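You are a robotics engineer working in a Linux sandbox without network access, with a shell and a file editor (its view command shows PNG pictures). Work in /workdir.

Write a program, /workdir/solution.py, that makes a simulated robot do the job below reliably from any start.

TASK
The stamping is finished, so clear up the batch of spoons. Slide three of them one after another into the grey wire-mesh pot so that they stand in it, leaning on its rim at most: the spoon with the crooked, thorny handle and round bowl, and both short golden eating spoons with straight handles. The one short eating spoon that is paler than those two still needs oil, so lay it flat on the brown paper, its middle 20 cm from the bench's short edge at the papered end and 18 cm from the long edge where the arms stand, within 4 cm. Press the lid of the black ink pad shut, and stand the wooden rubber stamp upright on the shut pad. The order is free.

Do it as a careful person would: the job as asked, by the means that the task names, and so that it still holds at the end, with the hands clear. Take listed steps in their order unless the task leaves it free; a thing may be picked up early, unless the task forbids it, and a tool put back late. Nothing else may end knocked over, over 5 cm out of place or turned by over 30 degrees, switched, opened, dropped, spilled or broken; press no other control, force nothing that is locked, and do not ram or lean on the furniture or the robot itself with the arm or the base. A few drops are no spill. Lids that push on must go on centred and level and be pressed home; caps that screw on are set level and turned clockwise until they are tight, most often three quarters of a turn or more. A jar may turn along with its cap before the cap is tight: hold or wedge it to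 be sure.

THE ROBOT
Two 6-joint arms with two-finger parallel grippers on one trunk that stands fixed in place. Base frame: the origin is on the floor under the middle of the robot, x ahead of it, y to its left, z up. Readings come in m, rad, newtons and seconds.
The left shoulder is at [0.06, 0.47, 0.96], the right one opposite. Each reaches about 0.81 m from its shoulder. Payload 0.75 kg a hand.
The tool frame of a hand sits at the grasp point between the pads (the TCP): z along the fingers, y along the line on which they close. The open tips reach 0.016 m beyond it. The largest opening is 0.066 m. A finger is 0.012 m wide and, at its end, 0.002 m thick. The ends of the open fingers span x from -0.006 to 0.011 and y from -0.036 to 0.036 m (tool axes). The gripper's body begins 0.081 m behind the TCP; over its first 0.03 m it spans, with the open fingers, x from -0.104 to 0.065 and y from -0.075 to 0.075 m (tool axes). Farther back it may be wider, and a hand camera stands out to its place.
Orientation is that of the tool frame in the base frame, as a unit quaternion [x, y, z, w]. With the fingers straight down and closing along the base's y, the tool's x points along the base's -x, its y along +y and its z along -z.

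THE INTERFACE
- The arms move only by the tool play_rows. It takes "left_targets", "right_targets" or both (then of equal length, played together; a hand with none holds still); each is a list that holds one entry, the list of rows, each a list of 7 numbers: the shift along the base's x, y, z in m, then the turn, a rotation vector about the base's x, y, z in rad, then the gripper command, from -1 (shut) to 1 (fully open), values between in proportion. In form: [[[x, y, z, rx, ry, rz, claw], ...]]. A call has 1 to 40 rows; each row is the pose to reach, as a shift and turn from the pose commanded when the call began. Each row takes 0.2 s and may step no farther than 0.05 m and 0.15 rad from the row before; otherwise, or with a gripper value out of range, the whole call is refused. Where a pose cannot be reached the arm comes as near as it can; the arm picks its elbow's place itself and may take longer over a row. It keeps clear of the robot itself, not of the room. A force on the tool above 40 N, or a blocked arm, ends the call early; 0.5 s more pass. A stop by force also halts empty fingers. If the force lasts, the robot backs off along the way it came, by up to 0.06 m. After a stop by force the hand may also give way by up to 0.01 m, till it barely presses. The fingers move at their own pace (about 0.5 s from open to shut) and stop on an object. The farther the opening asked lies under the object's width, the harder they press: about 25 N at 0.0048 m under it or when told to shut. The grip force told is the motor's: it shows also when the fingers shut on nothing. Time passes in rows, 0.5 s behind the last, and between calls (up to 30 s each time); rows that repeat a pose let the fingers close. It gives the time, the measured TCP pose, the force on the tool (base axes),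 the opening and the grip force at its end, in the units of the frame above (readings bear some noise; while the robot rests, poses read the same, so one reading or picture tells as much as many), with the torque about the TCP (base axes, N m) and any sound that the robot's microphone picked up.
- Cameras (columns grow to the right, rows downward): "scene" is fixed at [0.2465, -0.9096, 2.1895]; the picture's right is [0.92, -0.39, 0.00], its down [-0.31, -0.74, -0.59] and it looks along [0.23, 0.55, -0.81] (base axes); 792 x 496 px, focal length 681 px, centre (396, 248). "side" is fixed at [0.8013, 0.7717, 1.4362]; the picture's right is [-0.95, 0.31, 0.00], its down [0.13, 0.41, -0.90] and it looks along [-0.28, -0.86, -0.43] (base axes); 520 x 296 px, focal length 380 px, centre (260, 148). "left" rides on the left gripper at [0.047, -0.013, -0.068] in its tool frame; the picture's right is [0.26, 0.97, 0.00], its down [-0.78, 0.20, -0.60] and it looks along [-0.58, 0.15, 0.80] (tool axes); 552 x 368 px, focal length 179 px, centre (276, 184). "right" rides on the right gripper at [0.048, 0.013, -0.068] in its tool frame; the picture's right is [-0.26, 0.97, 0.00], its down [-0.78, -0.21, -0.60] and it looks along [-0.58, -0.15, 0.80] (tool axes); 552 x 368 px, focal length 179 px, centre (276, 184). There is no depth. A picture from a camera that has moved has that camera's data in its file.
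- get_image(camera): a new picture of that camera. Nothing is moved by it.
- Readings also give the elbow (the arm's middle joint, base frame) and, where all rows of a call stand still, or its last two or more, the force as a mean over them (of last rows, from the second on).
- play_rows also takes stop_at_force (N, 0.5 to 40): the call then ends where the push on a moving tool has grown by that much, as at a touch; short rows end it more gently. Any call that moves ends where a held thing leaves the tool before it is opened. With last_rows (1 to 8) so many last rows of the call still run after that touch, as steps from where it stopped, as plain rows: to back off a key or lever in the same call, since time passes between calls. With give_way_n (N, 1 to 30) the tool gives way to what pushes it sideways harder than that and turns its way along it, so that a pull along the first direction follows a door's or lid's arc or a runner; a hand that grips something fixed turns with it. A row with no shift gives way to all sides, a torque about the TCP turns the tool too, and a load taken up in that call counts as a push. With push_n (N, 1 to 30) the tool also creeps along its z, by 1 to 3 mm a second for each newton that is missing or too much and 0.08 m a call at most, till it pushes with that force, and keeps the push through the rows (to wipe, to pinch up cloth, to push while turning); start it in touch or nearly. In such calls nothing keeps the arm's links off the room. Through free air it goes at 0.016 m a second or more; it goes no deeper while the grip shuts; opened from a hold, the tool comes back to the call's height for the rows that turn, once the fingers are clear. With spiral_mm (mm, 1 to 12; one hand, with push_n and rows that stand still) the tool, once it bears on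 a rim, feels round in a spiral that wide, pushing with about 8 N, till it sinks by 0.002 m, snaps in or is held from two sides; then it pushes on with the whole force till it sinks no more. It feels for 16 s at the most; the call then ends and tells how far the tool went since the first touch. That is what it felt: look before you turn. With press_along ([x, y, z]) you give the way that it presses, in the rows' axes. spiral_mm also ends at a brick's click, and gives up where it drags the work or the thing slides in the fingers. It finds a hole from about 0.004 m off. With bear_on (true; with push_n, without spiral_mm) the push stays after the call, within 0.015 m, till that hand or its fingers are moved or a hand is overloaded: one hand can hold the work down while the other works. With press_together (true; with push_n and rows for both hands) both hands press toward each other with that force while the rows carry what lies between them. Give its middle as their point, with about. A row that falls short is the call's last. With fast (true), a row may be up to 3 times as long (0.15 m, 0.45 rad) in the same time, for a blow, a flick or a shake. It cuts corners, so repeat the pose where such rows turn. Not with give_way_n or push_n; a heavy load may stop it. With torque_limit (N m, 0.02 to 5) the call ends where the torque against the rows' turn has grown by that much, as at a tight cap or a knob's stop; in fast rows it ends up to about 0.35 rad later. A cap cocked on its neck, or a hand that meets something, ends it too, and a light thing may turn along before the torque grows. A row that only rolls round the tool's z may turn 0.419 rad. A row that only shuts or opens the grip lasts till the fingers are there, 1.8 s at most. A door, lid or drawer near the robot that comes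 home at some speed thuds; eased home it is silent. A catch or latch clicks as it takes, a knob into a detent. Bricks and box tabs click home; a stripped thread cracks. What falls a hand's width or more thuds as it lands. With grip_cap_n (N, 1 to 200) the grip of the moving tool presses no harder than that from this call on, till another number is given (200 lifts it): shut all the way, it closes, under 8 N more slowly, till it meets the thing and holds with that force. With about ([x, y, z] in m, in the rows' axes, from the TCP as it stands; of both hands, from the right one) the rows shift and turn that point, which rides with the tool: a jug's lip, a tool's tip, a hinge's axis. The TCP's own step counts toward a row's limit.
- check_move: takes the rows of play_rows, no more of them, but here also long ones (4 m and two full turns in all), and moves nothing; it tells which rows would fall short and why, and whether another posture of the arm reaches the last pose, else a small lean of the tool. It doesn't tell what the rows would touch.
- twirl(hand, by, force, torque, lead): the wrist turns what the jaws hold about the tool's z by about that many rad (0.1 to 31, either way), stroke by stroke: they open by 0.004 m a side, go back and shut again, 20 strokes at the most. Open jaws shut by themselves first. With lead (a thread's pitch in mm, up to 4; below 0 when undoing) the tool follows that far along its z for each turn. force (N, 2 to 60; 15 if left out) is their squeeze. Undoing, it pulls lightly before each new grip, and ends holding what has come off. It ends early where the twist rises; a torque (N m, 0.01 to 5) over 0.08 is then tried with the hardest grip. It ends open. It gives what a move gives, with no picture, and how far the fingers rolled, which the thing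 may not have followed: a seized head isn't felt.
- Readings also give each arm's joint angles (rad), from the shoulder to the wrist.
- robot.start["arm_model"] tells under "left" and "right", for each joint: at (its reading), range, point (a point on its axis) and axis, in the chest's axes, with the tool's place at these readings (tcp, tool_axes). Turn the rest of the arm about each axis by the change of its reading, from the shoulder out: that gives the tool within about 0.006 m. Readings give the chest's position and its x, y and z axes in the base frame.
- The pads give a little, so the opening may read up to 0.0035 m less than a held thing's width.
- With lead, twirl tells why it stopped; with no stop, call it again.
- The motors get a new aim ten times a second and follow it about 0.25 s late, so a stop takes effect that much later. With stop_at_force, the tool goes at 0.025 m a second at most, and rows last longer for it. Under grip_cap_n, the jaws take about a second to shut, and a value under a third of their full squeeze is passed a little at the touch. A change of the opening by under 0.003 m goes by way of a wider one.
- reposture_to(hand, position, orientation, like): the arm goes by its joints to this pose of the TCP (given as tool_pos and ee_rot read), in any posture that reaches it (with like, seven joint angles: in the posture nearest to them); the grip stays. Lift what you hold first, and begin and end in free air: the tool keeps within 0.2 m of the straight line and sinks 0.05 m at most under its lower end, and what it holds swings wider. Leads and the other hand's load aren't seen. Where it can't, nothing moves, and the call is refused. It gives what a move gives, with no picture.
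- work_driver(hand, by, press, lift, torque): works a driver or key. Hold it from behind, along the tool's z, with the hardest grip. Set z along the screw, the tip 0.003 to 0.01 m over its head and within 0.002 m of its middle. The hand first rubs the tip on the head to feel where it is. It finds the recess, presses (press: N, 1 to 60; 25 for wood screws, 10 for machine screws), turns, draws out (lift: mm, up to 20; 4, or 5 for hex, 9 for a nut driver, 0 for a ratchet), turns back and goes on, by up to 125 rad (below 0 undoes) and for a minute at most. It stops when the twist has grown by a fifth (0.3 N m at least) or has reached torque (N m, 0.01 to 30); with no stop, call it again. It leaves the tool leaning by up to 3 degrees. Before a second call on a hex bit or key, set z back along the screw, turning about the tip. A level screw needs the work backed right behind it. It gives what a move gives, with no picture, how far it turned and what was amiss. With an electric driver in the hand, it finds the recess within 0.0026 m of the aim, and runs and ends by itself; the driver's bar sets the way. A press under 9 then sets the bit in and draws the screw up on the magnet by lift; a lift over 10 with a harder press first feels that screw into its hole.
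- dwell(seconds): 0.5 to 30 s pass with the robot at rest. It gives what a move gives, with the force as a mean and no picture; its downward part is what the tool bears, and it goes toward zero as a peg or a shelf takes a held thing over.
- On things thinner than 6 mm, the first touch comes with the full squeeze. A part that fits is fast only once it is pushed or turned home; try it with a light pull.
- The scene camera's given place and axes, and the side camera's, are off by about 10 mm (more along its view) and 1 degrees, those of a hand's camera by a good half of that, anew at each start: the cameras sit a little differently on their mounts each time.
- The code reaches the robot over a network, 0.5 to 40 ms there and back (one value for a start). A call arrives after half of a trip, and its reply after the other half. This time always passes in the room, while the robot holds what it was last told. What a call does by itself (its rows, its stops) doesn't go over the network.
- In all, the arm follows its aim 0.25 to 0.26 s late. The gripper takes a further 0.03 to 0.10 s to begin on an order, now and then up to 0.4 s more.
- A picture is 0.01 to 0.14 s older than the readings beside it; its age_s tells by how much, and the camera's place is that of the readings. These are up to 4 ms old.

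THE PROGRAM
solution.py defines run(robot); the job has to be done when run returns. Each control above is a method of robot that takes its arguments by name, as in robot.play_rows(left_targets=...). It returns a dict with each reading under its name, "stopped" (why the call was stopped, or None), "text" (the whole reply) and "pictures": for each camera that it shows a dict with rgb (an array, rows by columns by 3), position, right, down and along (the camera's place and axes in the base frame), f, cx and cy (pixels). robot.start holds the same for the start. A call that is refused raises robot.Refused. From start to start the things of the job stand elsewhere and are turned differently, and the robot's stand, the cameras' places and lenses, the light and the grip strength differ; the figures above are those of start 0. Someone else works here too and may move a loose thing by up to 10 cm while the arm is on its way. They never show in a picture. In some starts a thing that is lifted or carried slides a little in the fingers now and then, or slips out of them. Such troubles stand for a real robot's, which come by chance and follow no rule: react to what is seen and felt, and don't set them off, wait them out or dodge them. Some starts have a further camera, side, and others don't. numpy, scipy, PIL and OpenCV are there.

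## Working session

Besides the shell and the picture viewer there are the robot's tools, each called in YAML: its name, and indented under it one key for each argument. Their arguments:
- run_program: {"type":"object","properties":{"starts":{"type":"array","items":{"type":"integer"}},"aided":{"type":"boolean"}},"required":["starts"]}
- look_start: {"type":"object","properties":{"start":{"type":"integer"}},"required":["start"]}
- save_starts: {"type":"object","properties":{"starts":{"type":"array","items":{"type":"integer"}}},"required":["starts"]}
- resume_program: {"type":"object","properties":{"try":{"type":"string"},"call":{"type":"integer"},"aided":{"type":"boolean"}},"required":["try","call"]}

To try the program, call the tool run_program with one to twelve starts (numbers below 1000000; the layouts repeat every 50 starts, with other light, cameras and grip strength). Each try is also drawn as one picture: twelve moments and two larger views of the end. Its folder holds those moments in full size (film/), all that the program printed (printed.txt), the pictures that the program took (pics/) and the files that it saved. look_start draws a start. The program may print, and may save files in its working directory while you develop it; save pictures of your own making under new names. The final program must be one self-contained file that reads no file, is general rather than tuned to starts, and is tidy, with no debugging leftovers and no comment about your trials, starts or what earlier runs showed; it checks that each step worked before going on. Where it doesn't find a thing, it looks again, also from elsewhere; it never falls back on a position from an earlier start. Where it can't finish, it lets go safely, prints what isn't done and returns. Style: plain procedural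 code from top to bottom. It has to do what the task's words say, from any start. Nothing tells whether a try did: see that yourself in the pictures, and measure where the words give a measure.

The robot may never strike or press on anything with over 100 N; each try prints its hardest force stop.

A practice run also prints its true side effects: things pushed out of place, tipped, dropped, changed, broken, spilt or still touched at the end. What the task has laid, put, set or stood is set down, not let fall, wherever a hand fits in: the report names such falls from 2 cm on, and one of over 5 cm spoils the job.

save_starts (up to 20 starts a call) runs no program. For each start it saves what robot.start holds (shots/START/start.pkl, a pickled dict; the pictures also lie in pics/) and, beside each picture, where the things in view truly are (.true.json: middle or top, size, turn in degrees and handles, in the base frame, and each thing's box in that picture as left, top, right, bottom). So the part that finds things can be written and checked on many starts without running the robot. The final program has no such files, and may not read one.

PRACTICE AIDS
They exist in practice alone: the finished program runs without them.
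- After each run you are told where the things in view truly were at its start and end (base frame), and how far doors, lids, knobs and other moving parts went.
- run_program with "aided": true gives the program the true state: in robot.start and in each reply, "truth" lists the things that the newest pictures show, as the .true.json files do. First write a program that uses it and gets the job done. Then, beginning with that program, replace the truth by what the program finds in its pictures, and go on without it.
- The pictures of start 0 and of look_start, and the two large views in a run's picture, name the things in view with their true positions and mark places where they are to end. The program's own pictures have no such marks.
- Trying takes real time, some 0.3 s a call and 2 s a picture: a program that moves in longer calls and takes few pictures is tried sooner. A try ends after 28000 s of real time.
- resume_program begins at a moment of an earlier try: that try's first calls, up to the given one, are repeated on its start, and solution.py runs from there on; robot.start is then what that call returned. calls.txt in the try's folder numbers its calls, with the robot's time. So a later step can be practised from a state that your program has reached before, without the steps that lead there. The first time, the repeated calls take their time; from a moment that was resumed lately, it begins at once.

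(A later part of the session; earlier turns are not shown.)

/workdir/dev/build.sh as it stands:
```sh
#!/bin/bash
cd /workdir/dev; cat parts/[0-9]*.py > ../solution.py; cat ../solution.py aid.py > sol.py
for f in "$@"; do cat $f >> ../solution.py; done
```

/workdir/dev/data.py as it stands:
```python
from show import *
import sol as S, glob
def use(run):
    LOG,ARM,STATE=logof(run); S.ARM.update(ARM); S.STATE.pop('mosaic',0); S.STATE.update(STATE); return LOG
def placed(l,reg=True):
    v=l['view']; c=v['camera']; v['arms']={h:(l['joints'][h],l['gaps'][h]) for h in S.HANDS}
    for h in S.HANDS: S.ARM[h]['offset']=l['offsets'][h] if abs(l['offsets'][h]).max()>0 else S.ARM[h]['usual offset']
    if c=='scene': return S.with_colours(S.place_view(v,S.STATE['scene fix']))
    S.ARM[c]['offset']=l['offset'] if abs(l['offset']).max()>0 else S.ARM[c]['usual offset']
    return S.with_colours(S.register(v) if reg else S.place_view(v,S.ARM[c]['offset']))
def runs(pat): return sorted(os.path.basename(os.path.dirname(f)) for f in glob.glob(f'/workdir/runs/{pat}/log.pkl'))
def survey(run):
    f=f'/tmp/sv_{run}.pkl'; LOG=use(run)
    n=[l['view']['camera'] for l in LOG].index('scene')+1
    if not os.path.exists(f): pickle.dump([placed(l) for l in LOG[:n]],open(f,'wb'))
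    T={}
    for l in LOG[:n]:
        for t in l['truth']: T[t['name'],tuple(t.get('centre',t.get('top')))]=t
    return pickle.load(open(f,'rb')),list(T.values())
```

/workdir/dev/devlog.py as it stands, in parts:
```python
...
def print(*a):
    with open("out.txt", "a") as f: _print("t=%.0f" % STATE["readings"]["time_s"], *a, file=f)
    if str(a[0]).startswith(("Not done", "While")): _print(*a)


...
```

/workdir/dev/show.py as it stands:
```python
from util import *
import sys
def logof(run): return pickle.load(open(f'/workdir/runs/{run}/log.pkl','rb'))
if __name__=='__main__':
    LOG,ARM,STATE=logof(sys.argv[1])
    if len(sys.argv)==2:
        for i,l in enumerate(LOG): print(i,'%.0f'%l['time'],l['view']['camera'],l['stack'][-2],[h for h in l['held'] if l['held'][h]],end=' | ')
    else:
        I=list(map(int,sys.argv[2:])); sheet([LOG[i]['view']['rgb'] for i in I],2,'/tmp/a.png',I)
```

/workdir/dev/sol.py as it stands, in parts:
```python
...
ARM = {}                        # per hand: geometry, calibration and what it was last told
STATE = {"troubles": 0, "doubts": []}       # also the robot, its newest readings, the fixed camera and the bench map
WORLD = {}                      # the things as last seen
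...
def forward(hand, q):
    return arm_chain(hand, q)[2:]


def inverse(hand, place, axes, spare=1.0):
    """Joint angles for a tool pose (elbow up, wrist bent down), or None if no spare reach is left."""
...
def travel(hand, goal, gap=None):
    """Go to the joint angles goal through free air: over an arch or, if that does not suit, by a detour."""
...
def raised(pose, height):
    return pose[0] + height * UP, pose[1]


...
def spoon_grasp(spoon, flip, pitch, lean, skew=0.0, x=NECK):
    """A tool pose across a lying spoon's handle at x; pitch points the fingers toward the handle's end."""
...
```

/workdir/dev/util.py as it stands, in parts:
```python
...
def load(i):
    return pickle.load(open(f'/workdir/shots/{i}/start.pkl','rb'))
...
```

```bash
cd /workdir/dev && ./build.sh; for s in 25 26 27 31; do echo "== $s"; grep -v "  fit\|inpot\|  held" ../runs/027_start$s/out.txt | cut -c1-250; done
```

```text
== 25
t=51 FOUND bottle [-3.  7.] pad 0.62[-4 5 0] pot 0.38[-2 3 0] stam 0.70[-4 3 0] thor 0.66[4 4 0] gold 0.82[1 2 0] othe 0.75[-1 5 0] pale 0.79[2 1 0] lid 1.6450000000000002
t=51 PLAN other golden spoon left  room 15 [-0.35 -0.02 -0.1 ]
t=94 DROP other golden spoon 3 18 [0.48 0.1  0.96]
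t=99 Looking again: the other golden spoon is not in the left hand
t=148   many [('eati', 0.82, [0.46, 0.11])]
t=148 FOUND bottle [-3.  7.] pad 0.43[-3 6 0] pot 0.35[-2 3 0] stam 0.62[-4 3 0] thor 0.66[4 5 0] gold 0.77[1 3 0] othe 0.82[-1 4 0] pale 0.76[2 2 0] lid 0.77
t=148 PLAN other golden spoon left  room 13 [-0.75 -0.06 -0.1 ]
t=208 PLAN golden spoon right  room 15 [-0.93 -0.08 -0.06]
t=229 DROP golden spoon 3 22 [ 0.51 -0.15  0.97]
t=234 Looking again: the golden spoon is not in the right hand
t=284   many [('eati', 0.83, [0.49, -0.15])]
t=284 FOUND bottle [-3.  7.] pad 0.63[-4 5 0] pot 0.37[-3 3 0] stam 0.71[-3 3 0] thor 0.63[4 4 0] gold 0.83[2 3 0 t0/1] othe 0.65[-1 3 1 t54/55] pale 0.76[2 2 0] lid 1.6800000000000002
t=284 PLAN golden spoon right  room 13 [-0.48 -0.06  0.03]
t=358 PLAN thorn spoon right  room 8 [-0.8  -0.49 -0.3 ]
t=381 DROP thorn spoon 11 30 [ 0.55 -0.13  1.11]
t=388 Looking again: the thorn spoon is not in the right hand
t=439   many [('thor', 0.7, [0.6, -0.23])]
t=439 FOUND bottle [-3.  7.] pad 0.42[-3 5 0] pot 0.35[-2 2 0] stam 0.56[-3 4 0] thor 0.70[1 1 0] gold 0.70[-3 2 -1 t64/66] othe 0.67[-1 3 0 t53/56] pale 0.78[2 2 0] lid 0.8400000000000001
t=439 PLAN thorn spoon right  room 9 [-0.38 -0.33 -0.07]
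t=520 PLAN pale spoon right  room 10 [-0.89  0.07 -0.1 ]
t=544 DROP pale spoon 17 36 [ 0.49 -0.2   0.96]
t=549 Looking again: the pale spoon is not in the right hand
t=600   many [('eati', 0.76, [0.48, -0.17])]
t=600 FOUND bottle [-3.  7.] pad 0.62[-3 5 0] pot 0.34[-2 3 0] stam 0.65[-4 3 0] thor 0.72[-5 -0 3 t91/91] gold 0.66[-2 1 1 t66/66] othe 0.69[-0 4 1 t54/55] pale 0.76[-0 1 0] lid 1.6450000000000002
t=600 PLAN pale spoon right  room 21 [-0.32  0.34 -0.1 ]
t=700 FOUND bottle [-3.  7.] pad 0.63[-4 6 0] pot 0.31[-3 3 0] stam 0.64[-5 4 0] thor 0.73[-4 2 2 t90/90] gold 0.63[-2 2 -1 t66/66] othe 0.65[-2 5 1 t54/55] pale 0.61[-2 3 0] lid 1.6450000000000002
== 26
t=52 FOUND bottle [-3. -1.] pad 0.57[-6 4 0] pot 0.38[-5 3 0] stam 0.63[-6 3 0] thor 0.60[-3 5 0] gold 0.79[-3 2 0] othe 0.67[-4 3 0] pale 0.72[-2 2 0] lid 1.7500000000000002
t=52 PLAN other golden spoon left  room 2 [-0.13 -0.5  -0.1 ]
t=52 PLAN other golden spoon left aside room 23 [-0.7  -0.46 -0.11 -0.05  0.01]
t=92 Looking again: the left arm was stopped: stopped in row 4 (left hand): the held thing left the tool; the commanded pose is now the measured one
t=140   many [('eati', 0.7, [0.57, 0.05])]
t=140 FOUND bottle [-3. -1.] pad 0.57[-6 4 0] pot 0.36[-5 3 0] stam 0.62[-6 3 0] thor 0.62[-4 5 0] gold 0.80[-2 2 0] othe 0.70[-4 4 0] pale 0.74[-1 2 0] lid 1.7500000000000002
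t=140 PLAN other golden spoon right  room -1000 [ 0.02  0.69 -0.07]
t=140 PLAN other golden spoon left aside room 20 [-0.43 -0.52 -0.08 -0.05 -0.01]
t=173 Looking again: the left arm was stopped: stopped in row 9 (left hand): the held thing left the tool; the commanded pose is now the measured one
t=222   many [('eati', 0.62, [0.56, 0.1])]
t=222 FOUND bottle [-3. -1.] pad 0.58[-7 3 0] pot 0.37[-5 3 0] stam 0.65[-6 3 0] thor 0.63[-4 5 0] gold 0.82[-2 2 0] othe 0.62[-6 4 1 t0/178] pale 0.75[-1 2 0] lid 1.7500000000000002
t=222 PLAN other golden spoon right  room -1000 [-0.48 -0.13  0.06]
t=222 PLAN other golden spoon left aside room 18 [-0.36 -0.6  -0.12 -0.26 -0.02]
t=263 PLAN golden spoon right  room 16 [-0.77 -0.   -0.03]
t=284 Looking again: the right arm was stopped: stopped in row 9 (right hand): the held thing left the tool; the commanded pose is now the measured one
t=332   many [('eati', 0.75, [0.57, -0.28])]
t=332 FOUND bottle [-3. -1.] pad 0.57[-7 3 0] pot 0.38[-5 3 0] stam 0.61[-6 2 0] thor 0.60[-4 5 0] gold 0.75[-3 4 1 t0/178] othe 0.57[-7 3 1 t0/178] pale 0.71[-2 2 0] lid 1.7500000000000002
t=332 PLAN golden spoon right  room -4 [-0.18 -0.08 -0.1 ]
t=332 PLAN golden spoon right aside room 5 [-0.5  -0.22 -0.12 -0.08 -0.02]
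t=374 PLAN golden spoon right  room 15 [-0.65  0.24  0.02]
t=418 PLAN thorn spoon right  room 11 [ 0.5   0.38 -0.26]
t=433 Looking again: the right arm was stopped: stopped in row 1 (right hand): the held thing left the tool; the commanded pose is now the measured one
t=481   many [('thor', 0.63, [0.63, -0.18])]
t=481 FOUND bottle [-3. -1.] pad 0.59[-7 3 0] pot 0.36[-6 2 0] stam 0.58[-7 2 0] thor 0.63[-4 3 0] gold 0.60[-5 3 1 t53/123] othe 0.56[-8 3 1 t0/178] pale 0.71[-3 0 0] lid 1.7500000000000002
t=481 PLAN thorn spoon right  room 15 [ 0.81  0.39 -0.29]
t=561 PLAN pale spoon right  room 31 [-0.71  0.01  0.02]
t=583 DROP pale spoon 8 21 [ 0.55 -0.27  0.95]
t=587 Looking again: the pale spoon is not in the right hand
t=637   many [('eati', 0.73, [0.53, -0.25])]
t=637 FOUND bottle [-3. -1.] pad 0.56[-7 3 0] pot 0.34[-8 1 0] stam 0.64[-7 2 0] thor 0.71[-5 3 1 t97/96] gold 0.58[-5 1 1 t54/121] othe 0.57[-8 3 1 t0/178] pale 0.73[-3 -1 0] lid 1.7500000000000002
t=637 PLAN pale spoon right  room 31 [0.12 0.04 0.02]
t=686 PLAN other golden spoon left  room 15 [ 0.9   0.21 -0.09]
t=822 FOUND bottle [-3. -1.] pad 0.55[-7 2 0] pot 0.34[-8 2 0] stam 0.64[-7 2 0] thor 0.70[-4 3 1 t96/96] gold 0.44[-8 4 2 t81/119] othe 0.69[-3 -3 1 t58/119] pale 0.62[-5 1 0] lid 1.7500000000000002
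== 27
t=52 FOUND bottle [ 5. -7.] pad 0.51[-2 -5 0] pot 0.38[-3 -4 0] stam 0.69[-2 -3 0] thor 0.64[-5 -4 0] gold 0.82[-4 -4 0] othe 0.69[-1 -4 0] pale 0.78[-4 -5 0] lid 1.7500000000000002
t=52 PLAN other golden spoon left  room -10 [-1.   -0.47 -0.1 ]
t=52 PLAN other golden spoon left aside room 9 [-0.37  0.08 -0.06  0.25 -0.05]
t=91 Looking again: the other golden spoon is not in the left hand
t=140   many [('pad', 0.49, [0.51, 0.17])]
t=140   many [('eati', 0.71, [0.49, 0.07])]
t=140 FOUND bottle [ 5. -7.] pad 0.49[-2 -5 0] pot 0.36[-3 -4 0] stam 0.67[-2 -3 0] thor 0.66[-5 -3 0] gold 0.84[-4 -5 0] othe 0.71[-1 -4 0] pale 0.80[-4 -5 0] lid 1.7500000000000002
t=140 PLAN other golden spoon left  room -8 [-0.98 -0.5   0.1 ]
t=140 PLAN other golden spoon left aside room 11 [ 0.73 -0.   -0.04  0.06 -0.04]
t=185 DROP other golden spoon 5 13 [0.44 0.07 1.01]
t=188 Looking again: the other golden spoon is not in the left hand
t=239   many [('eati', 0.73, [0.48, 0.08]), ('eati', 0.56, [0.75, 0.47])]
t=239 FOUND bottle [ 5. -7.] pad 0.53[-2 -5 0] pot 0.39[-3 -4 0] stam 0.66[-1 -4 0] thor 0.66[-4 -3 0] gold 0.84[-4 -5 0] othe 0.56[268 383 6 t18/0] pale 0.80[-4 -5 0] lid 1.7500000000000002
t=239 PLAN golden spoon right  room 15 [-0.26  0.22 -0.1 ]
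t=266 Looking again: the right arm was stopped: stopped in row 4 (right hand): the held thing left the tool; the commanded pose is now the measured one
t=315   many [('eati', 0.87, [0.49, -0.27]), ('eati', 0.68, [0.48, 0.08]), ('eati', 0.49, [0.75, 0.47])]
t=315 FOUND bottle [ 5. -7.] pad 0.50[-2 -5 0] pot 0.40[-3 -4 0] stam 0.68[-2 -3 0] thor 0.65[-4 -3 0] gold 0.87[-5 -4 0] othe 0.49[266 384 6 t18/0] pale 0.77[-4 -5 0] lid 1.7500000000000002
t=315 PLAN golden spoon right  room 16 [-0.46  0.23 -0.1 ]
t=344 DROP golden spoon 3 18 [ 0.51 -0.25  0.96]
t=349 Looking again: the golden spoon is not in the right hand
t=398   many [('eati', 0.86, [0.49, -0.26]), ('eati', 0.61, [0.48, 0.08]), ('eati', 0.44, [0.75, 0.47])]
t=398 FOUND bottle [ 5. -7.] pad 0.50[-2 -5 0] pot 0.36[-3 -4 0] stam 0.68[-2 -4 0] thor 0.64[-4 -4 0] gold 0.86[-5 -4 0] othe 0.44[267 389 6 t18/0] pale 0.77[-5 -5 0] lid 1.7500000000000002
t=398 PLAN golden spoon right  room 15 [-0.1   0.17 -0.04]
t=432 Looking again: the right arm was stopped: stopped in row 12 (right hand): the held thing left the tool; the commanded pose is now the measured one
t=480   many [('eati', 0.82, [0.59, -0.28]), ('eati', 0.67, [0.48, 0.08]), ('eati', 0.45, [0.75, 0.47])]
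t=480 FOUND bottle [ 5. -7.] pad 0.50[-2 -5 0] pot 0.40[-3 -4 0] stam 0.69[-2 -4 0] thor 0.66[-4 -4 0] gold 0.82[-4 -6 0] othe 0.67[-1 -3 0] pale 0.76[-4 -5 0] lid 1.7500000000000002
t=480 PLAN other golden spoon left  room -9 [-0.56 -0.06 -0.1 ]
t=480 PLAN other golden spoon left aside room 9 [-0.13 -0.01 -0.02  0.36 -0.03]
t=523 PLAN thorn spoon right  room 27 [-0.31  0.27 -0.1 ]
t=542 Looking again: the thorn spoon is not in the right hand
t=594   many [('pad', 0.48, [0.47, 0.24])]
t=594   many [('thor', 0.7, [0.58, -0.17])]
t=594 FOUND bottle [ 5. -7.] pad 0.48[-1 -4 0] pot 0.38[-3 -4 0] stam 0.68[-2 -3 0] thor 0.70[-4 -4 0] gold 0.81[-4 -6 0] othe 0.62[-1 -2 0] pale 0.78[-4 -5 0] lid 2.0650000000000004
t=594 PLAN thorn spoon right  room 27 [-0.05  0.29 -0.11]
t=643 DROP thorn spoon 25 31 [ 0.43 -0.05  1.15]
t=646 Looking again: the thorn spoon is not in the right hand
t=697   many [('thor', 0.57, [0.51, -0.01])]
t=697 FOUND bottle [ 5. -7.] pad 0.52[-1 -4 0] pot 0.42[-2 -4 0] stam 0.69[-1 -3 0] thor 0.57[-2 -5 0] gold 0.80[-5 -5 0] othe 0.55[-1 -2 0] pale 0.78[-4 -4 0] lid 2.0650000000000004
t=697 PLAN thorn spoon right  room 3 [-0.6  -0.41  0.3 ]
t=736 Looking again: the thorn spoon is not in the right hand
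t=788   many [('thor', 0.62, [0.52, -0.01])]
t=788 FOUND bottle [ 5. -7.] pad 0.50[-1 -4 0] pot 0.40[-3 -4 0] stam 0.69[-2 -3 0] thor 0.62[-2 -5 0] gold 0.81[-4 -6 0] othe 0.61[-1 -2 0] pale 0.78[-4 -5 0] lid 2.0650000000000004
t=788 PLAN pale spoon right  room 31 [-0.37 -0.04 -0.02]
t=829 DROP pale spoon 7 30 [ 0.5  -0.29  0.95]
t=835 Looking again: the pale spoon is not in the right hand
t=886   many [('eati', 0.63, [0.48, -0.31]), ('eati', 0.42, [0.44, -0.33])]
t=886 FOUND bottle [ 5. -7.] pad 0.51[-1 -4 0] pot 0.39[-2 -3 0] stam 0.64[-2 -3 0] thor 0.55[-2 -5 0] gold 0.77[-4 -6 0] othe 0.58[-0 -2 0] pale 0.63[-6 -5 2 t11/12] lid 2.0650000000000004
t=886 PLAN pale spoon right  room 31 [-0.6  -0.07  0.03]
t=929 PLAN other golden spoon left  room 15 [ 0.5   0.34 -0.07]
t=951 Looking again: the left arm was stopped: stopped in row 1 (left hand): the force on the tool passed its limit at 44 N (the readings are from after the stop); the commanded pose is now the measured one
t=957 Not done, or not seen to be done: one golden spoon stands in the pot
t=957 Not done, or not seen to be done: the other golden spoon stands in the pot
t=957 Not done, or not seen to be done: the thorny spoon stands in the pot
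== 31
t=52   many [('pot', 0.39, [0.39, -0.03]), ('pot', 0.2, [0.64, 0.45])]
t=52 FOUND bottle [-5.  1.] pad 0.57[-3 7 0] pot 0.39[-1 4 0] stam 0.72[-3 5 0] thor 0.64[1 8 0] gold 0.82[2 4 0] othe 0.77[-2 6 0] pale 0.74[1 3 0] lid 1.7500000000000002
t=52 PLAN other golden spoon left  room 16 [-0.4   0.16  0.1 ]
t=102 DROP other golden spoon 25 34 [0.42 0.03 1.14]
t=105 Looking again: the other golden spoon is not in the left hand
t=153   many [('eati', 0.72, [0.5, -0.0])]
t=153 FOUND bottle [-5.  1.] pad 0.53[-3 7 0] pot 0.39[-1 4 0] stam 0.73[-3 5 0] thor 0.64[1 7 0] gold 0.79[2 3 0] othe 0.72[-0 6 0] pale 0.73[1 4 0] lid 1.7850000000000001
t=153 PLAN other golden spoon left  room -1 [-0.52 -0.49 -0.1 ]
t=153 PLAN other golden spoon left aside room 13 [-0.88 -0.74 -0.12 -0.56 -0.04]
t=181 Looking again: the other golden spoon is not in the left hand
t=232   many [('eati', 0.81, [0.49, -0.01]), ('eati', 0.44, [0.73, 0.52])]
t=232 FOUND bottle [-5.  1.] pad 0.59[-2 7 0] pot 0.42[-0 5 0] stam 0.64[-3 5 0] thor 0.66[2 7 0] gold 0.81[2 4 0] othe 0.81[-0 6 0] pale 0.74[1 4 0] lid 1.7850000000000001
t=232 PLAN other golden spoon left  room -9 [-0.81 -0.49 -0.1 ]
t=232 PLAN other golden spoon right aside room 14 [ 0.18  0.7   0.12 -0.58 -0.  ]
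t=255     moved 12 mm None
t=259   miss [-0.  2. 20.] ['lower', 'glide', 'follow']
t=263 Looking again: the right arm was stopped: stopped in row 4 (right hand): the held thing left the tool; the commanded pose is now the measured one
t=315   many [('eati', 0.81, [0.49, -0.01])]
t=315 FOUND bottle [-5.  1.] pad 0.56[-2 7 0] pot 0.38[-1 5 0] stam 0.66[-3 5 0] thor 0.62[1 6 0] gold 0.81[1 3 0] othe 0.81[-0 5 0] pale 0.74[1 3 0 t0/1] lid 1.7850000000000001
t=315 PLAN golden spoon right  room 16 [-0.35  0.09  0.06]
t=346 DROP golden spoon 3 22 [ 0.52 -0.2   0.97]
t=352 Looking again: the golden spoon is not in the right hand
t=401   many [('eati', 0.87, [0.49, -0.2])]
t=401 FOUND bottle [-5.  1.] pad 0.50[-3 7 0] pot 0.36[-2 4 0] stam 0.69[-4 4 0] thor 0.61[1 6 0] gold 0.87[2 3 0] othe 0.71[-1 5 0] pale 0.71[0 2 0 t0/1] lid 1.7850000000000001
t=401 PLAN golden spoon right  room 16 [-0.92  0.07  0.07]
t=468 PLAN thorn spoon right  room 15 [ 1.    0.31 -0.21]
t=494 DROP thorn spoon 18 39 [ 0.48 -0.07  1.11]
t=501 Looking again: the thorn spoon is not in the right hand
t=552   many [('thor', 0.63, [0.57, -0.07])]
t=552 FOUND bottle [-5.  1.] pad 0.58[-2 7 0] pot 0.40[-0 4 0] stam 0.68[-3 5 0] thor 0.63[1 7 0] gold 0.68[-0 4 1 t55/55] othe 0.70[-1 5 0] pale 0.69[1 3 0 t0/1] lid 1.7850000000000001
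t=552 PLAN thorn spoon right  room 3 [-0.2   0.39 -0.3 ]
t=589   miss [-34. -26.  55.] ['pick_up', 'travel', 'follow']
t=602   miss [ 52. -43.   9.] ['line_up', 'travel', 'follow']
t=602 Looking again: the right arm cannot reach its goal
t=606   miss [136. 240. -38.] ['move_to', 'travel', 'follow']
t=608   miss [-136.   13.  -47.] ['move_to', 'travel', 'follow']
t=609   miss [  3. -28. -48.] ['move_to', 'travel', 'follow']
t=616   miss [-15.  14. -15.] ['move_to', 'travel', 'follow']
t=620   miss [-84.  72.  37.] ['move_to', 'travel', 'follow']
t=627   miss [158. 221.  66.] ['move_to', 'travel', 'follow']
t=648 FOUND bottle [-5.  1.] pad 0.56[-2 7 0] pot 0.44[-0 2 0] stam 0.64[-4 5 0] thor 0.69[169 31 -195 t0/32] gold 0.71[-1 4 -0 t55/55] othe 0.72[-1 5 0] pale 0.62[0 2 0 t0/1] lid 1.7850000000000001
t=669   miss [ 11. -44.  -2.] ['line_up', 'travel', 'follow']
t=669 Looking again: the right arm cannot reach its goal
t=690   miss [-30. -56.  17.] ['move_to', 'travel', 'follow']
t=701   miss [  7.  13. -14.] ['move_to', 'travel', 'follow']
t=730 FOUND bottle [-5.  1.] pad 0.55[-2 7 0] pot 0.34[-1 3 0] stam 0.59[-3 5 0] thor 0.69[139 66 -251 t0/69] gold 0.65[-1 4 -0 t57/55] othe 0.59[-1 5 0] pale 0.60[0 1 0 t0/1] lid 1.7850000000000001
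t=751 Looking again: the right arm cannot reach its goal
t=761   miss [ 0.  5. 21.] ['lower', 'glide', 'follow']
t=788 Not done, or not seen to be done: the other golden spoon stands in the pot
t=788 Not done, or not seen to be done: the thorny spoon stands in the pot
t=788 Not done, or not seen to be done: the pale spoon lies at its place on the paper
```

```bash
cd /workdir/dev; cat > /tmp/e.py <<'E'
from data import *
np.set_printoptions(precision=2,suppress=True,linewidth=220)
LOG=use('027_start31')
for i,l in enumerate(LOG):
    if 550<l['time']<770 and (l['view']['camera']=='right' or l['stack'][-2]!='work'): print(i,'%.0f'%l['time'],l['view']['camera'],l['stack'][-2],l['joints']['right']+l['offsets']['right'],S.forward('right',l['joints']['right']+l['offsets']['right'])[0])
print(S.ARM['right']['range'].T)
l=[l for l in LOG if l['time']>580][0]; W=l['world']; S.ARM['right']['offset']=l['offsets']['right']
g=S.spoon_grasp(W['thorn spoon'],-0.2,0.39,-0.3)
print(S.inverse('right',*S.raised(g,S.HOVER),0.0),S.inverse('right',*g,0.0), g[0])
E
python3 - < /tmp/e.py; awk '$2>=551 && $2<=612' ../runs/027_start31/calls.txt | tr '\n' ';'
```

```text
74 589 right pick_up [0.52 0.93 0.23 0.37 1.81 2.56] [ 0.53 -0.12  1.03]
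75 608 right work [ 0.85  0.73  0.25 -0.14  2.12  1.96] [ 0.41 -0.11  1.11]
76 609 right work [ 0.83  0.74  0.23 -0.11  2.13  1.97] [ 0.41 -0.11  1.11]
77 616 right work [ 0.47  0.65  1.44  2.34  2.16 -0.16] [ 0.41 -0.16  1.17]
78 620 right work [ 0.61  0.6   1.55  2.73  2.12 -0.48] [ 0.4  -0.15  1.2 ]
85 690 right work [0.4  0.68 0.24 0.58 1.83 2.49] [ 0.51 -0.17  1.18]
86 695 right work [0.33 0.44 1.   1.15 1.63 0.23] [ 0.45 -0.14  1.16]
87 701 right work [ 1.01 -0.01  1.48 -0.77  1.06 -0.26] [ 0.41 -0.14  1.17]
88 705 right work [ 0.8   0.64  0.49 -1.    2.01 -1.45] [ 0.49 -0.24  1.17]
95 746 right lay_down [ 0.72  0.79  0.77 -0.28  1.79 -2.54] [ 0.48 -0.17  0.94]
96 759 right lay_down [ 0.6   0.21  1.91  0.16  0.31 -2.48] [ 0.47 -0.17  0.93]
[[-3.05 -1.82  0.03 -3.05 -1.83 -3.05]
 [ 3.05  1.22  3.11  3.05  2.2   3.05]]
[0.52 0.9  0.5  0.39 1.44 2.89] [0.52 0.88 0.78 0.42 1.21 2.79] [ 0.56 -0.09  0.9 ]
252 552.3 s play_rows;253 552.3 s get_image;254 585.5 s play_rows;255 588.1 s play_rows;256 589.3 s play_rows;257 589.3 s get_image;258 591.7 s play_rows;259 592.6 s play_rows;260 593.8 s play_rows;261 594.9 s play_rows;262 596.2 s play_rows;263 601.3 s play_rows;264 602.1 s play_rows;265 603.0 s play_rows;266 604.0 s play_rows;267 605.7 s play_rows;268 607.6 s play_rows;269 607.6 s get_image;270 608.6 s play_rows;271 608.6 s get_image;272 612.0 s play_rows;
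```

```bash
cd /workdir/dev && cat > /tmp/e.py <<'E'
from data import *
np.set_printoptions(precision=3,suppress=True,linewidth=220)
LOG=use('027_start31')
M=pickle.load(open('/workdir/runs/027_start31/moves.pkl','rb'))
for m in M:
    if 500<m[0]<610 and m[1]=='right': print('%.0f'%m[0],np.round(1000*m[2]),np.round(1000*m[3]),m[4][-3:])
l=LOG[74]; W=l['world']; S.WORLD.update(W); S.STATE['troubles']=6
for h in S.HANDS: S.ARM[h]['offset']=l['offsets'][h]; S.ARM[h]['held']=None
print(l['offsets']['right'],S.ARM['right']['bend'])
S.STATE['readings']={h+k:v for h in S.HANDS for k,v in (('_joint angles',np.insert(S.REST-S.ARM[h]['offset'],2,0)),('_finger_gap',.066))}
g=S.spoon_grasp(W['thorn spoon'],-0.2,0.39,-0.3); goal=S.inverse('right',*S.raised(g,S.HOVER),0.0)
P=[]
S.follow=lambda h,p,touching=False:P.extend(p)
S.travel('right',goal,.042)
for q in P[::2]: print(q,S.forward('right',q)[0])
pickle.dump((P,l['offsets']),open('/tmp/path.pkl','wb'))
E
python3 - < /tmp/e.py
```

```text
501 [ 1. -0. -0.] [  1.  -6. -29. -47. -27. -41.] ['line_up', 'glide', 'follow']
507 [-4. -1.  4.] [  5.  -4. -30.  11.  58.   6.] ['move_to', 'travel', 'follow']
513 [ 5.  1. -1.] [  1.  -5. -29.  50. -29.  -5.] ['move_to', 'travel', 'follow']
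517 [  7.   3. -16.] [ -6.  -9. -13.  41.  23.  35.] ['move_to', 'travel', 'follow']
523 [-7. -2. 15.] [  1.  -7. -28. -51.  20. -26.] ['move_to', 'travel', 'follow']
526 [ 1. -2. -0.] [  0.  -6. -28. -57. -10. -15.] ['move_to', 'travel', 'follow']
531 [-3. -0.  2.] [  3.  -4. -29.   9.  61.  10.] ['move_to', 'travel', 'follow']
589 [-34. -26.  55.] [  41.   22.  -82.   83.  178. -431.] ['pick_up', 'travel', 'follow']
592 [-2. -2. -3.] [  43.   24.  -79.   99.  137. -437.] ['lower', 'glide', 'follow']
593 [ 1.  0. -4.] [  42.   24.  -75.  135.  136. -431.] ['lower', 'glide', 'follow']
594 [-1. -1.  1.] [  44.   25.  -76.  142.  149. -421.] ['lower', 'glide', 'follow']
596 [0. 0. 3.] [  43.   24.  -79.  130.  163. -428.] ['pick_up', 'glide', 'follow']
602 [ 52. -43.   9.] [  -5.   63.  -92. -496.  -97.  406.] ['line_up', 'travel', 'follow']
606 [136. 240. -38.] [-149. -165.  -65. -628.  369. 1798.] ['move_to', 'travel', 'follow']
608 [-136.   13.  -47.] [ -12. -180.  -14.  170.  827. 1052.] ['move_to', 'travel', 'follow']
609 [  3. -28. -48.] [ -18. -153.   39. 1211.  858. 1729.] ['move_to', 'travel', 'follow']
[ 0.04  -0.001 -0.004 -0.072 -0.028 -0.007] 0.19619801441288337
[ 0.5   -0.454  1.675  0.002  1.928  0.013] [ 0.237 -0.373  1.159]
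[ 0.501 -0.4    1.629  0.017  1.909  0.126] [ 0.253 -0.361  1.16 ]
[ 0.503 -0.281  1.526  0.051  1.866  0.379] [ 0.287 -0.334  1.161]
[ 0.505 -0.162  1.423  0.086  1.824  0.632] [ 0.321 -0.307  1.158]
[ 0.507 -0.043  1.32   0.12   1.781  0.885] [ 0.355 -0.28   1.151]
[0.509 0.068 1.224 0.152 1.741 1.12 ] [ 0.385 -0.254  1.141]
[0.511 0.17  1.136 0.181 1.705 1.337] [ 0.413 -0.232  1.129]
[0.513 0.272 1.048 0.211 1.668 1.553] [ 0.439 -0.209  1.114]
[0.514 0.375 0.96  0.24  1.632 1.77 ] [ 0.464 -0.188  1.097]
[0.516 0.479 0.87  0.27  1.595 1.991] [ 0.487 -0.167  1.076]
[0.518 0.585 0.778 0.3   1.557 2.216] [ 0.509 -0.146  1.053]
[0.52  0.691 0.687 0.331 1.519 2.44 ] [ 0.529 -0.127  1.028]
[0.522 0.797 0.595 0.361 1.481 2.665] [ 0.547 -0.109  1.   ]
[0.523 0.902 0.504 0.392 1.443 2.89 ] [ 0.562 -0.093  0.972]
[0.523 0.902 0.504 0.392 1.443 2.89 ] [ 0.562 -0.093  0.972]
```

```bash
cd /workdir/dev && cat > /tmp/e.py <<'E'
import pickle, numpy as np, re
np.set_printoptions(precision=3,suppress=True,linewidth=220)
for run,hand,ts in (('027_start26','left',(92,173)),('027_start26','right',(284,433)),('027_start31','right',(263,)),('025_start20','left',(97,187))):
    M=[m for m in pickle.load(open(f'/workdir/runs/{run}/moves.pkl','rb')) if m[1]==hand]
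    for t in ts:
        k=np.searchsorted([m[0] for m in M],t)
        print(run,hand,t)
        for m in M[k-4:k+6]: print('   %.0f'%m[0],np.round(1000*m[2]),np.round(1000*m[3]),m[4][-3:-1])
E
python3 - < /tmp/e.py
```

```text
027_start26 left 92
   86 [-0. -2.  2.] [-0.  2. -9. 24. 13. 11.] ['pick_up', 'travel']
   88 [-1.  2. -1.] [ 1.  1. -8. 17. 12. 11.] ['lower', 'glide']
   88 [ 0.  1. -1.] [ 1. -0. -7. 12. 11.  8.] ['lower', 'glide']
   89 [ 0. -0. -1.] [ 0.  0. -6. 15. 14.  8.] ['lower', 'glide']
   96 [-2.  3. -2.] [ 2. -3. -4. 16.  7.  6.] ['move_to', 'travel']
   123 [ 3. -3. -1.] [-1. -0. -4.  3. 20. -5.] ['move_to', 'travel']
   126 [-2.  1. -1.] [ 1. -1. -3. 10. 15.  8.] ['move_to', 'travel']
   131 [ 0.  1. -2.] [  1.  -2.  -0.  -1. -21.   5.] ['move_to', 'travel']
   134 [ 0. -1.  4.] [  1.  -1.  -4.  12. -18.   8.] ['move_to', 'travel']
   137 [-1.  1. -0.] [ 2. -2. -4. 16. 12.  9.] ['move_to', 'travel']
027_start26 left 173
   164 [ 0. -1. -0.] [ 1.  0. -4. 13. 13. 14.] ['lower', 'glide']
   165 [-0.  1. -2.] [ 2. -1. -2.  7. 13. 12.] ['lower', 'glide']
   166 [ 1. -0.  0.] [ 1. -1. -2.  8. 15. 13.] ['lower', 'glide']
   168 [ 0.  1. -6.] [ 0. -1.  3.  8.  2.  6.] ['pick_up', 'glide']
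   176 [-1. -1. -6.] [ 1. -0. 10. -1. -1.  4.] ['move_to', 'travel']
   204 [ 3. -1. -1.] [-2.  1. 11. -1.  3.  2.] ['move_to', 'travel']
   206 [-2. -1. -1.] [ 0.  2. 12.  0. -4.  8.] ['move_to', 'travel']
   212 [ 2.  1. -2.] [-2.  2. 14. -3. -7.  1.] ['move_to', 'travel']
   214 [-1.  1.  3.] [-2.  0. 11. -3. -7. -0.] ['move_to', 'travel']
   219 [-2. -0.  2.] [ 1.  1.  9. -1. -0.  4.] ['move_to', 'travel']
027_start26 right 284
   277 [-0. -2. -1.] [-2. -2.  1. 15.  4. -8.] ['lower', 'glide']
   278 [ 1. -1.  4.] [-3. -0. -3. 10. 13. -7.] ['lower', 'glide']
   278 [-1.  0. -0.] [-2. -1. -3. 19. 12. -7.] ['lower', 'glide']
   281 [ 1.  2. -2.] [-2. -3. -1. 12. 12. -4.] ['pick_up', 'glide']
   288 [-3. -1. -7.] [ 0. -2.  6.  6.  6. -9.] ['move_to', 'travel']
   294 [ 3.  2. -1.] [ -3.  -3.   7.   8.  -7. -19.] ['move_to', 'travel']
   298 [ 2. -2. -0.] [-5. -1.  7. 19.  3. -2.] ['move_to', 'travel']
   304 [-0.  6. -8.] [ -5.  -8.  15.   9.  -3. -12.] ['move_to', 'travel']
   307 [-1. -3.  6.] [ -3.  -5.   9.  -6.   5. -15.] ['move_to', 'travel']
   312 [-2. -3.  3.] [-1. -2.  7.  7. 10. -7.] ['move_to', 'travel']
027_start26 right 433
   426 [-1.  1. -0.] [-2. -3.  7.  8. -4. -2.] ['lower', 'glide']
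   427 [ 1. -0. -0.] [-3. -3.  8. 13. -7. -6.] ['lower', 'glide']
   428 [ 1. -1.  1.] [-4. -2.  6. 16. -6. -4.] ['lower', 'glide']
   431 [-1. -0. -7.] [ -3.  -2.  13.  12. -13.   0.] ['pick_up', 'glide']
   437 [-2. -1. -3.] [-1. -1. 16. 17.  5. -7.] ['move_to', 'travel']
   442 [ 2.  1. -1.] [ -3.  -1.  17.   8.  -6. -21.] ['move_to', 'travel']
   447 [ 1. -1.  1.] [-4. -1. 16. 24.  6. -6.] ['move_to', 'travel']
   452 [-2.  2.  2.] [-2. -3. 14. -0. 21. -3.] ['move_to', 'travel']
   455 [ 1. -0. -4.] [ -3.  -3.  18.   0.   9. -12.] ['move_to', 'travel']
   460 [-2. -1.  3.] [ -1.  -1.  16.  16.   5. -11.] ['move_to', 'travel']
027_start31 right 263
   256 [-2. -2. -3.] [ -1.   1.  -1. -11.  -3.   6.] ['lower', 'glide']
   257 [ 0.  1. 10.] [ -1.   0. -12. -27. -17.  29.] ['lower', 'glide']
   259 [-0.  2. 20.] [ -0.  -2. -31. -47. -23.  52.] ['lower', 'glide']
   260 [1. 1. 1.] [ -1.  -3. -32. -52.  11.  25.] ['lower', 'glide']
   264 [-3. -1. -7.] [  1.  -3. -25. -46.   7.  21.] ['work', 'withdraw']
   270 [1. 5. 5.] [  0.  -8. -29.  21.  50.   3.] ['move_to', 'travel']
   276 [ 1. -3. -1.] [  0.  -5. -28.  41. -41.  -6.] ['move_to', 'travel']
   281 [ 1. -2. -4.] [ -2.  -5. -24.  43.  33.  29.] ['move_to', 'travel']
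   287 [-2.  2.  5.] [  1.  -7. -29. -49.  24. -28.] ['move_to', 'travel']
   289 [1. 0. 1.] [  0.  -7. -30. -58.   3. -13.] ['move_to', 'travel']
025_start20 left 97
   48 [-2. -0. -0.] [ 2. -2. -5. 22.  7. -0.] ['move_to', 'travel']
   83 [ 5. -1. -2.] [-2. -1. -4. -1. 10. -1.] ['shut_lid', 'travel']
   91 [ 0. -1.  3.] [-2.  1. -7.  4. 19. -2.] ['shut_lid', 'glide']
   92 [-1.  1. -1.] [-1. -0. -6. -2. 25. 23.] ['shut_lid', 'glide']
   98 [-1.  4. -1.] [ -1.  -4.  -5. -11.  21.  14.] ['work', 'withdraw']
   107 [-4.  1. -1.] [ 3. -5. -3.  8. 20. 16.] ['move_to', 'travel']
   133 [ 3. -2. -1.] [ 0. -2. -3. -7. 19.  4.] ['move_to', 'travel']
   136 [-2.  2. -2.] [ 2. -4. -1. -4. 18. 15.] ['move_to', 'travel']
   141 [ 1. -1. -1.] [  1.  -3.  -0.   1. -18.  21.] ['move_to', 'travel']
   144 [-1.  2.  1.] [ 2. -5. -1. 10. -7. 14.] ['move_to', 'travel']
025_start20 left 187
   147 [-1. -1.  2.] [ 3. -4. -3. 14. 13. 13.] ['move_to', 'travel']
   172 [ 3. -2. -1.] [ -1.  -2.  -2.  -1. -13.  13.] ['shut_lid', 'travel']
   180 [-0.  1.  1.] [ -0.  -3.  -3.   1. -15.  10.] ['shut_lid', 'glide']
   182 [-1.  1. -1.] [  1.  -4.  -1.  -1. -17.  12.] ['shut_lid', 'glide']
   199 [-1.  1. -5.] [ 2. -5.  4. 19.  5. 19.] ['move_to', 'travel']
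   226 [ 1. -1.  2.] [ 1. -4.  2.  2. 35.  5.] ['move_to', 'travel']
   229 [-1.  1. -0.] [ 2. -5.  2. 12. 19. 21.] ['move_to', 'travel']
   234 [ 0. -1. -3.] [  2.  -4.   5.   1. -30.  15.] ['move_to', 'travel']
   236 [-1.  2.  4.] [  3.  -6.   1.  18. -28.  16.] ['move_to', 'travel']
   241 [-2.  0.  0.] [ 4. -6.  1. 21. 17. 17.] ['move_to', 'travel']
```

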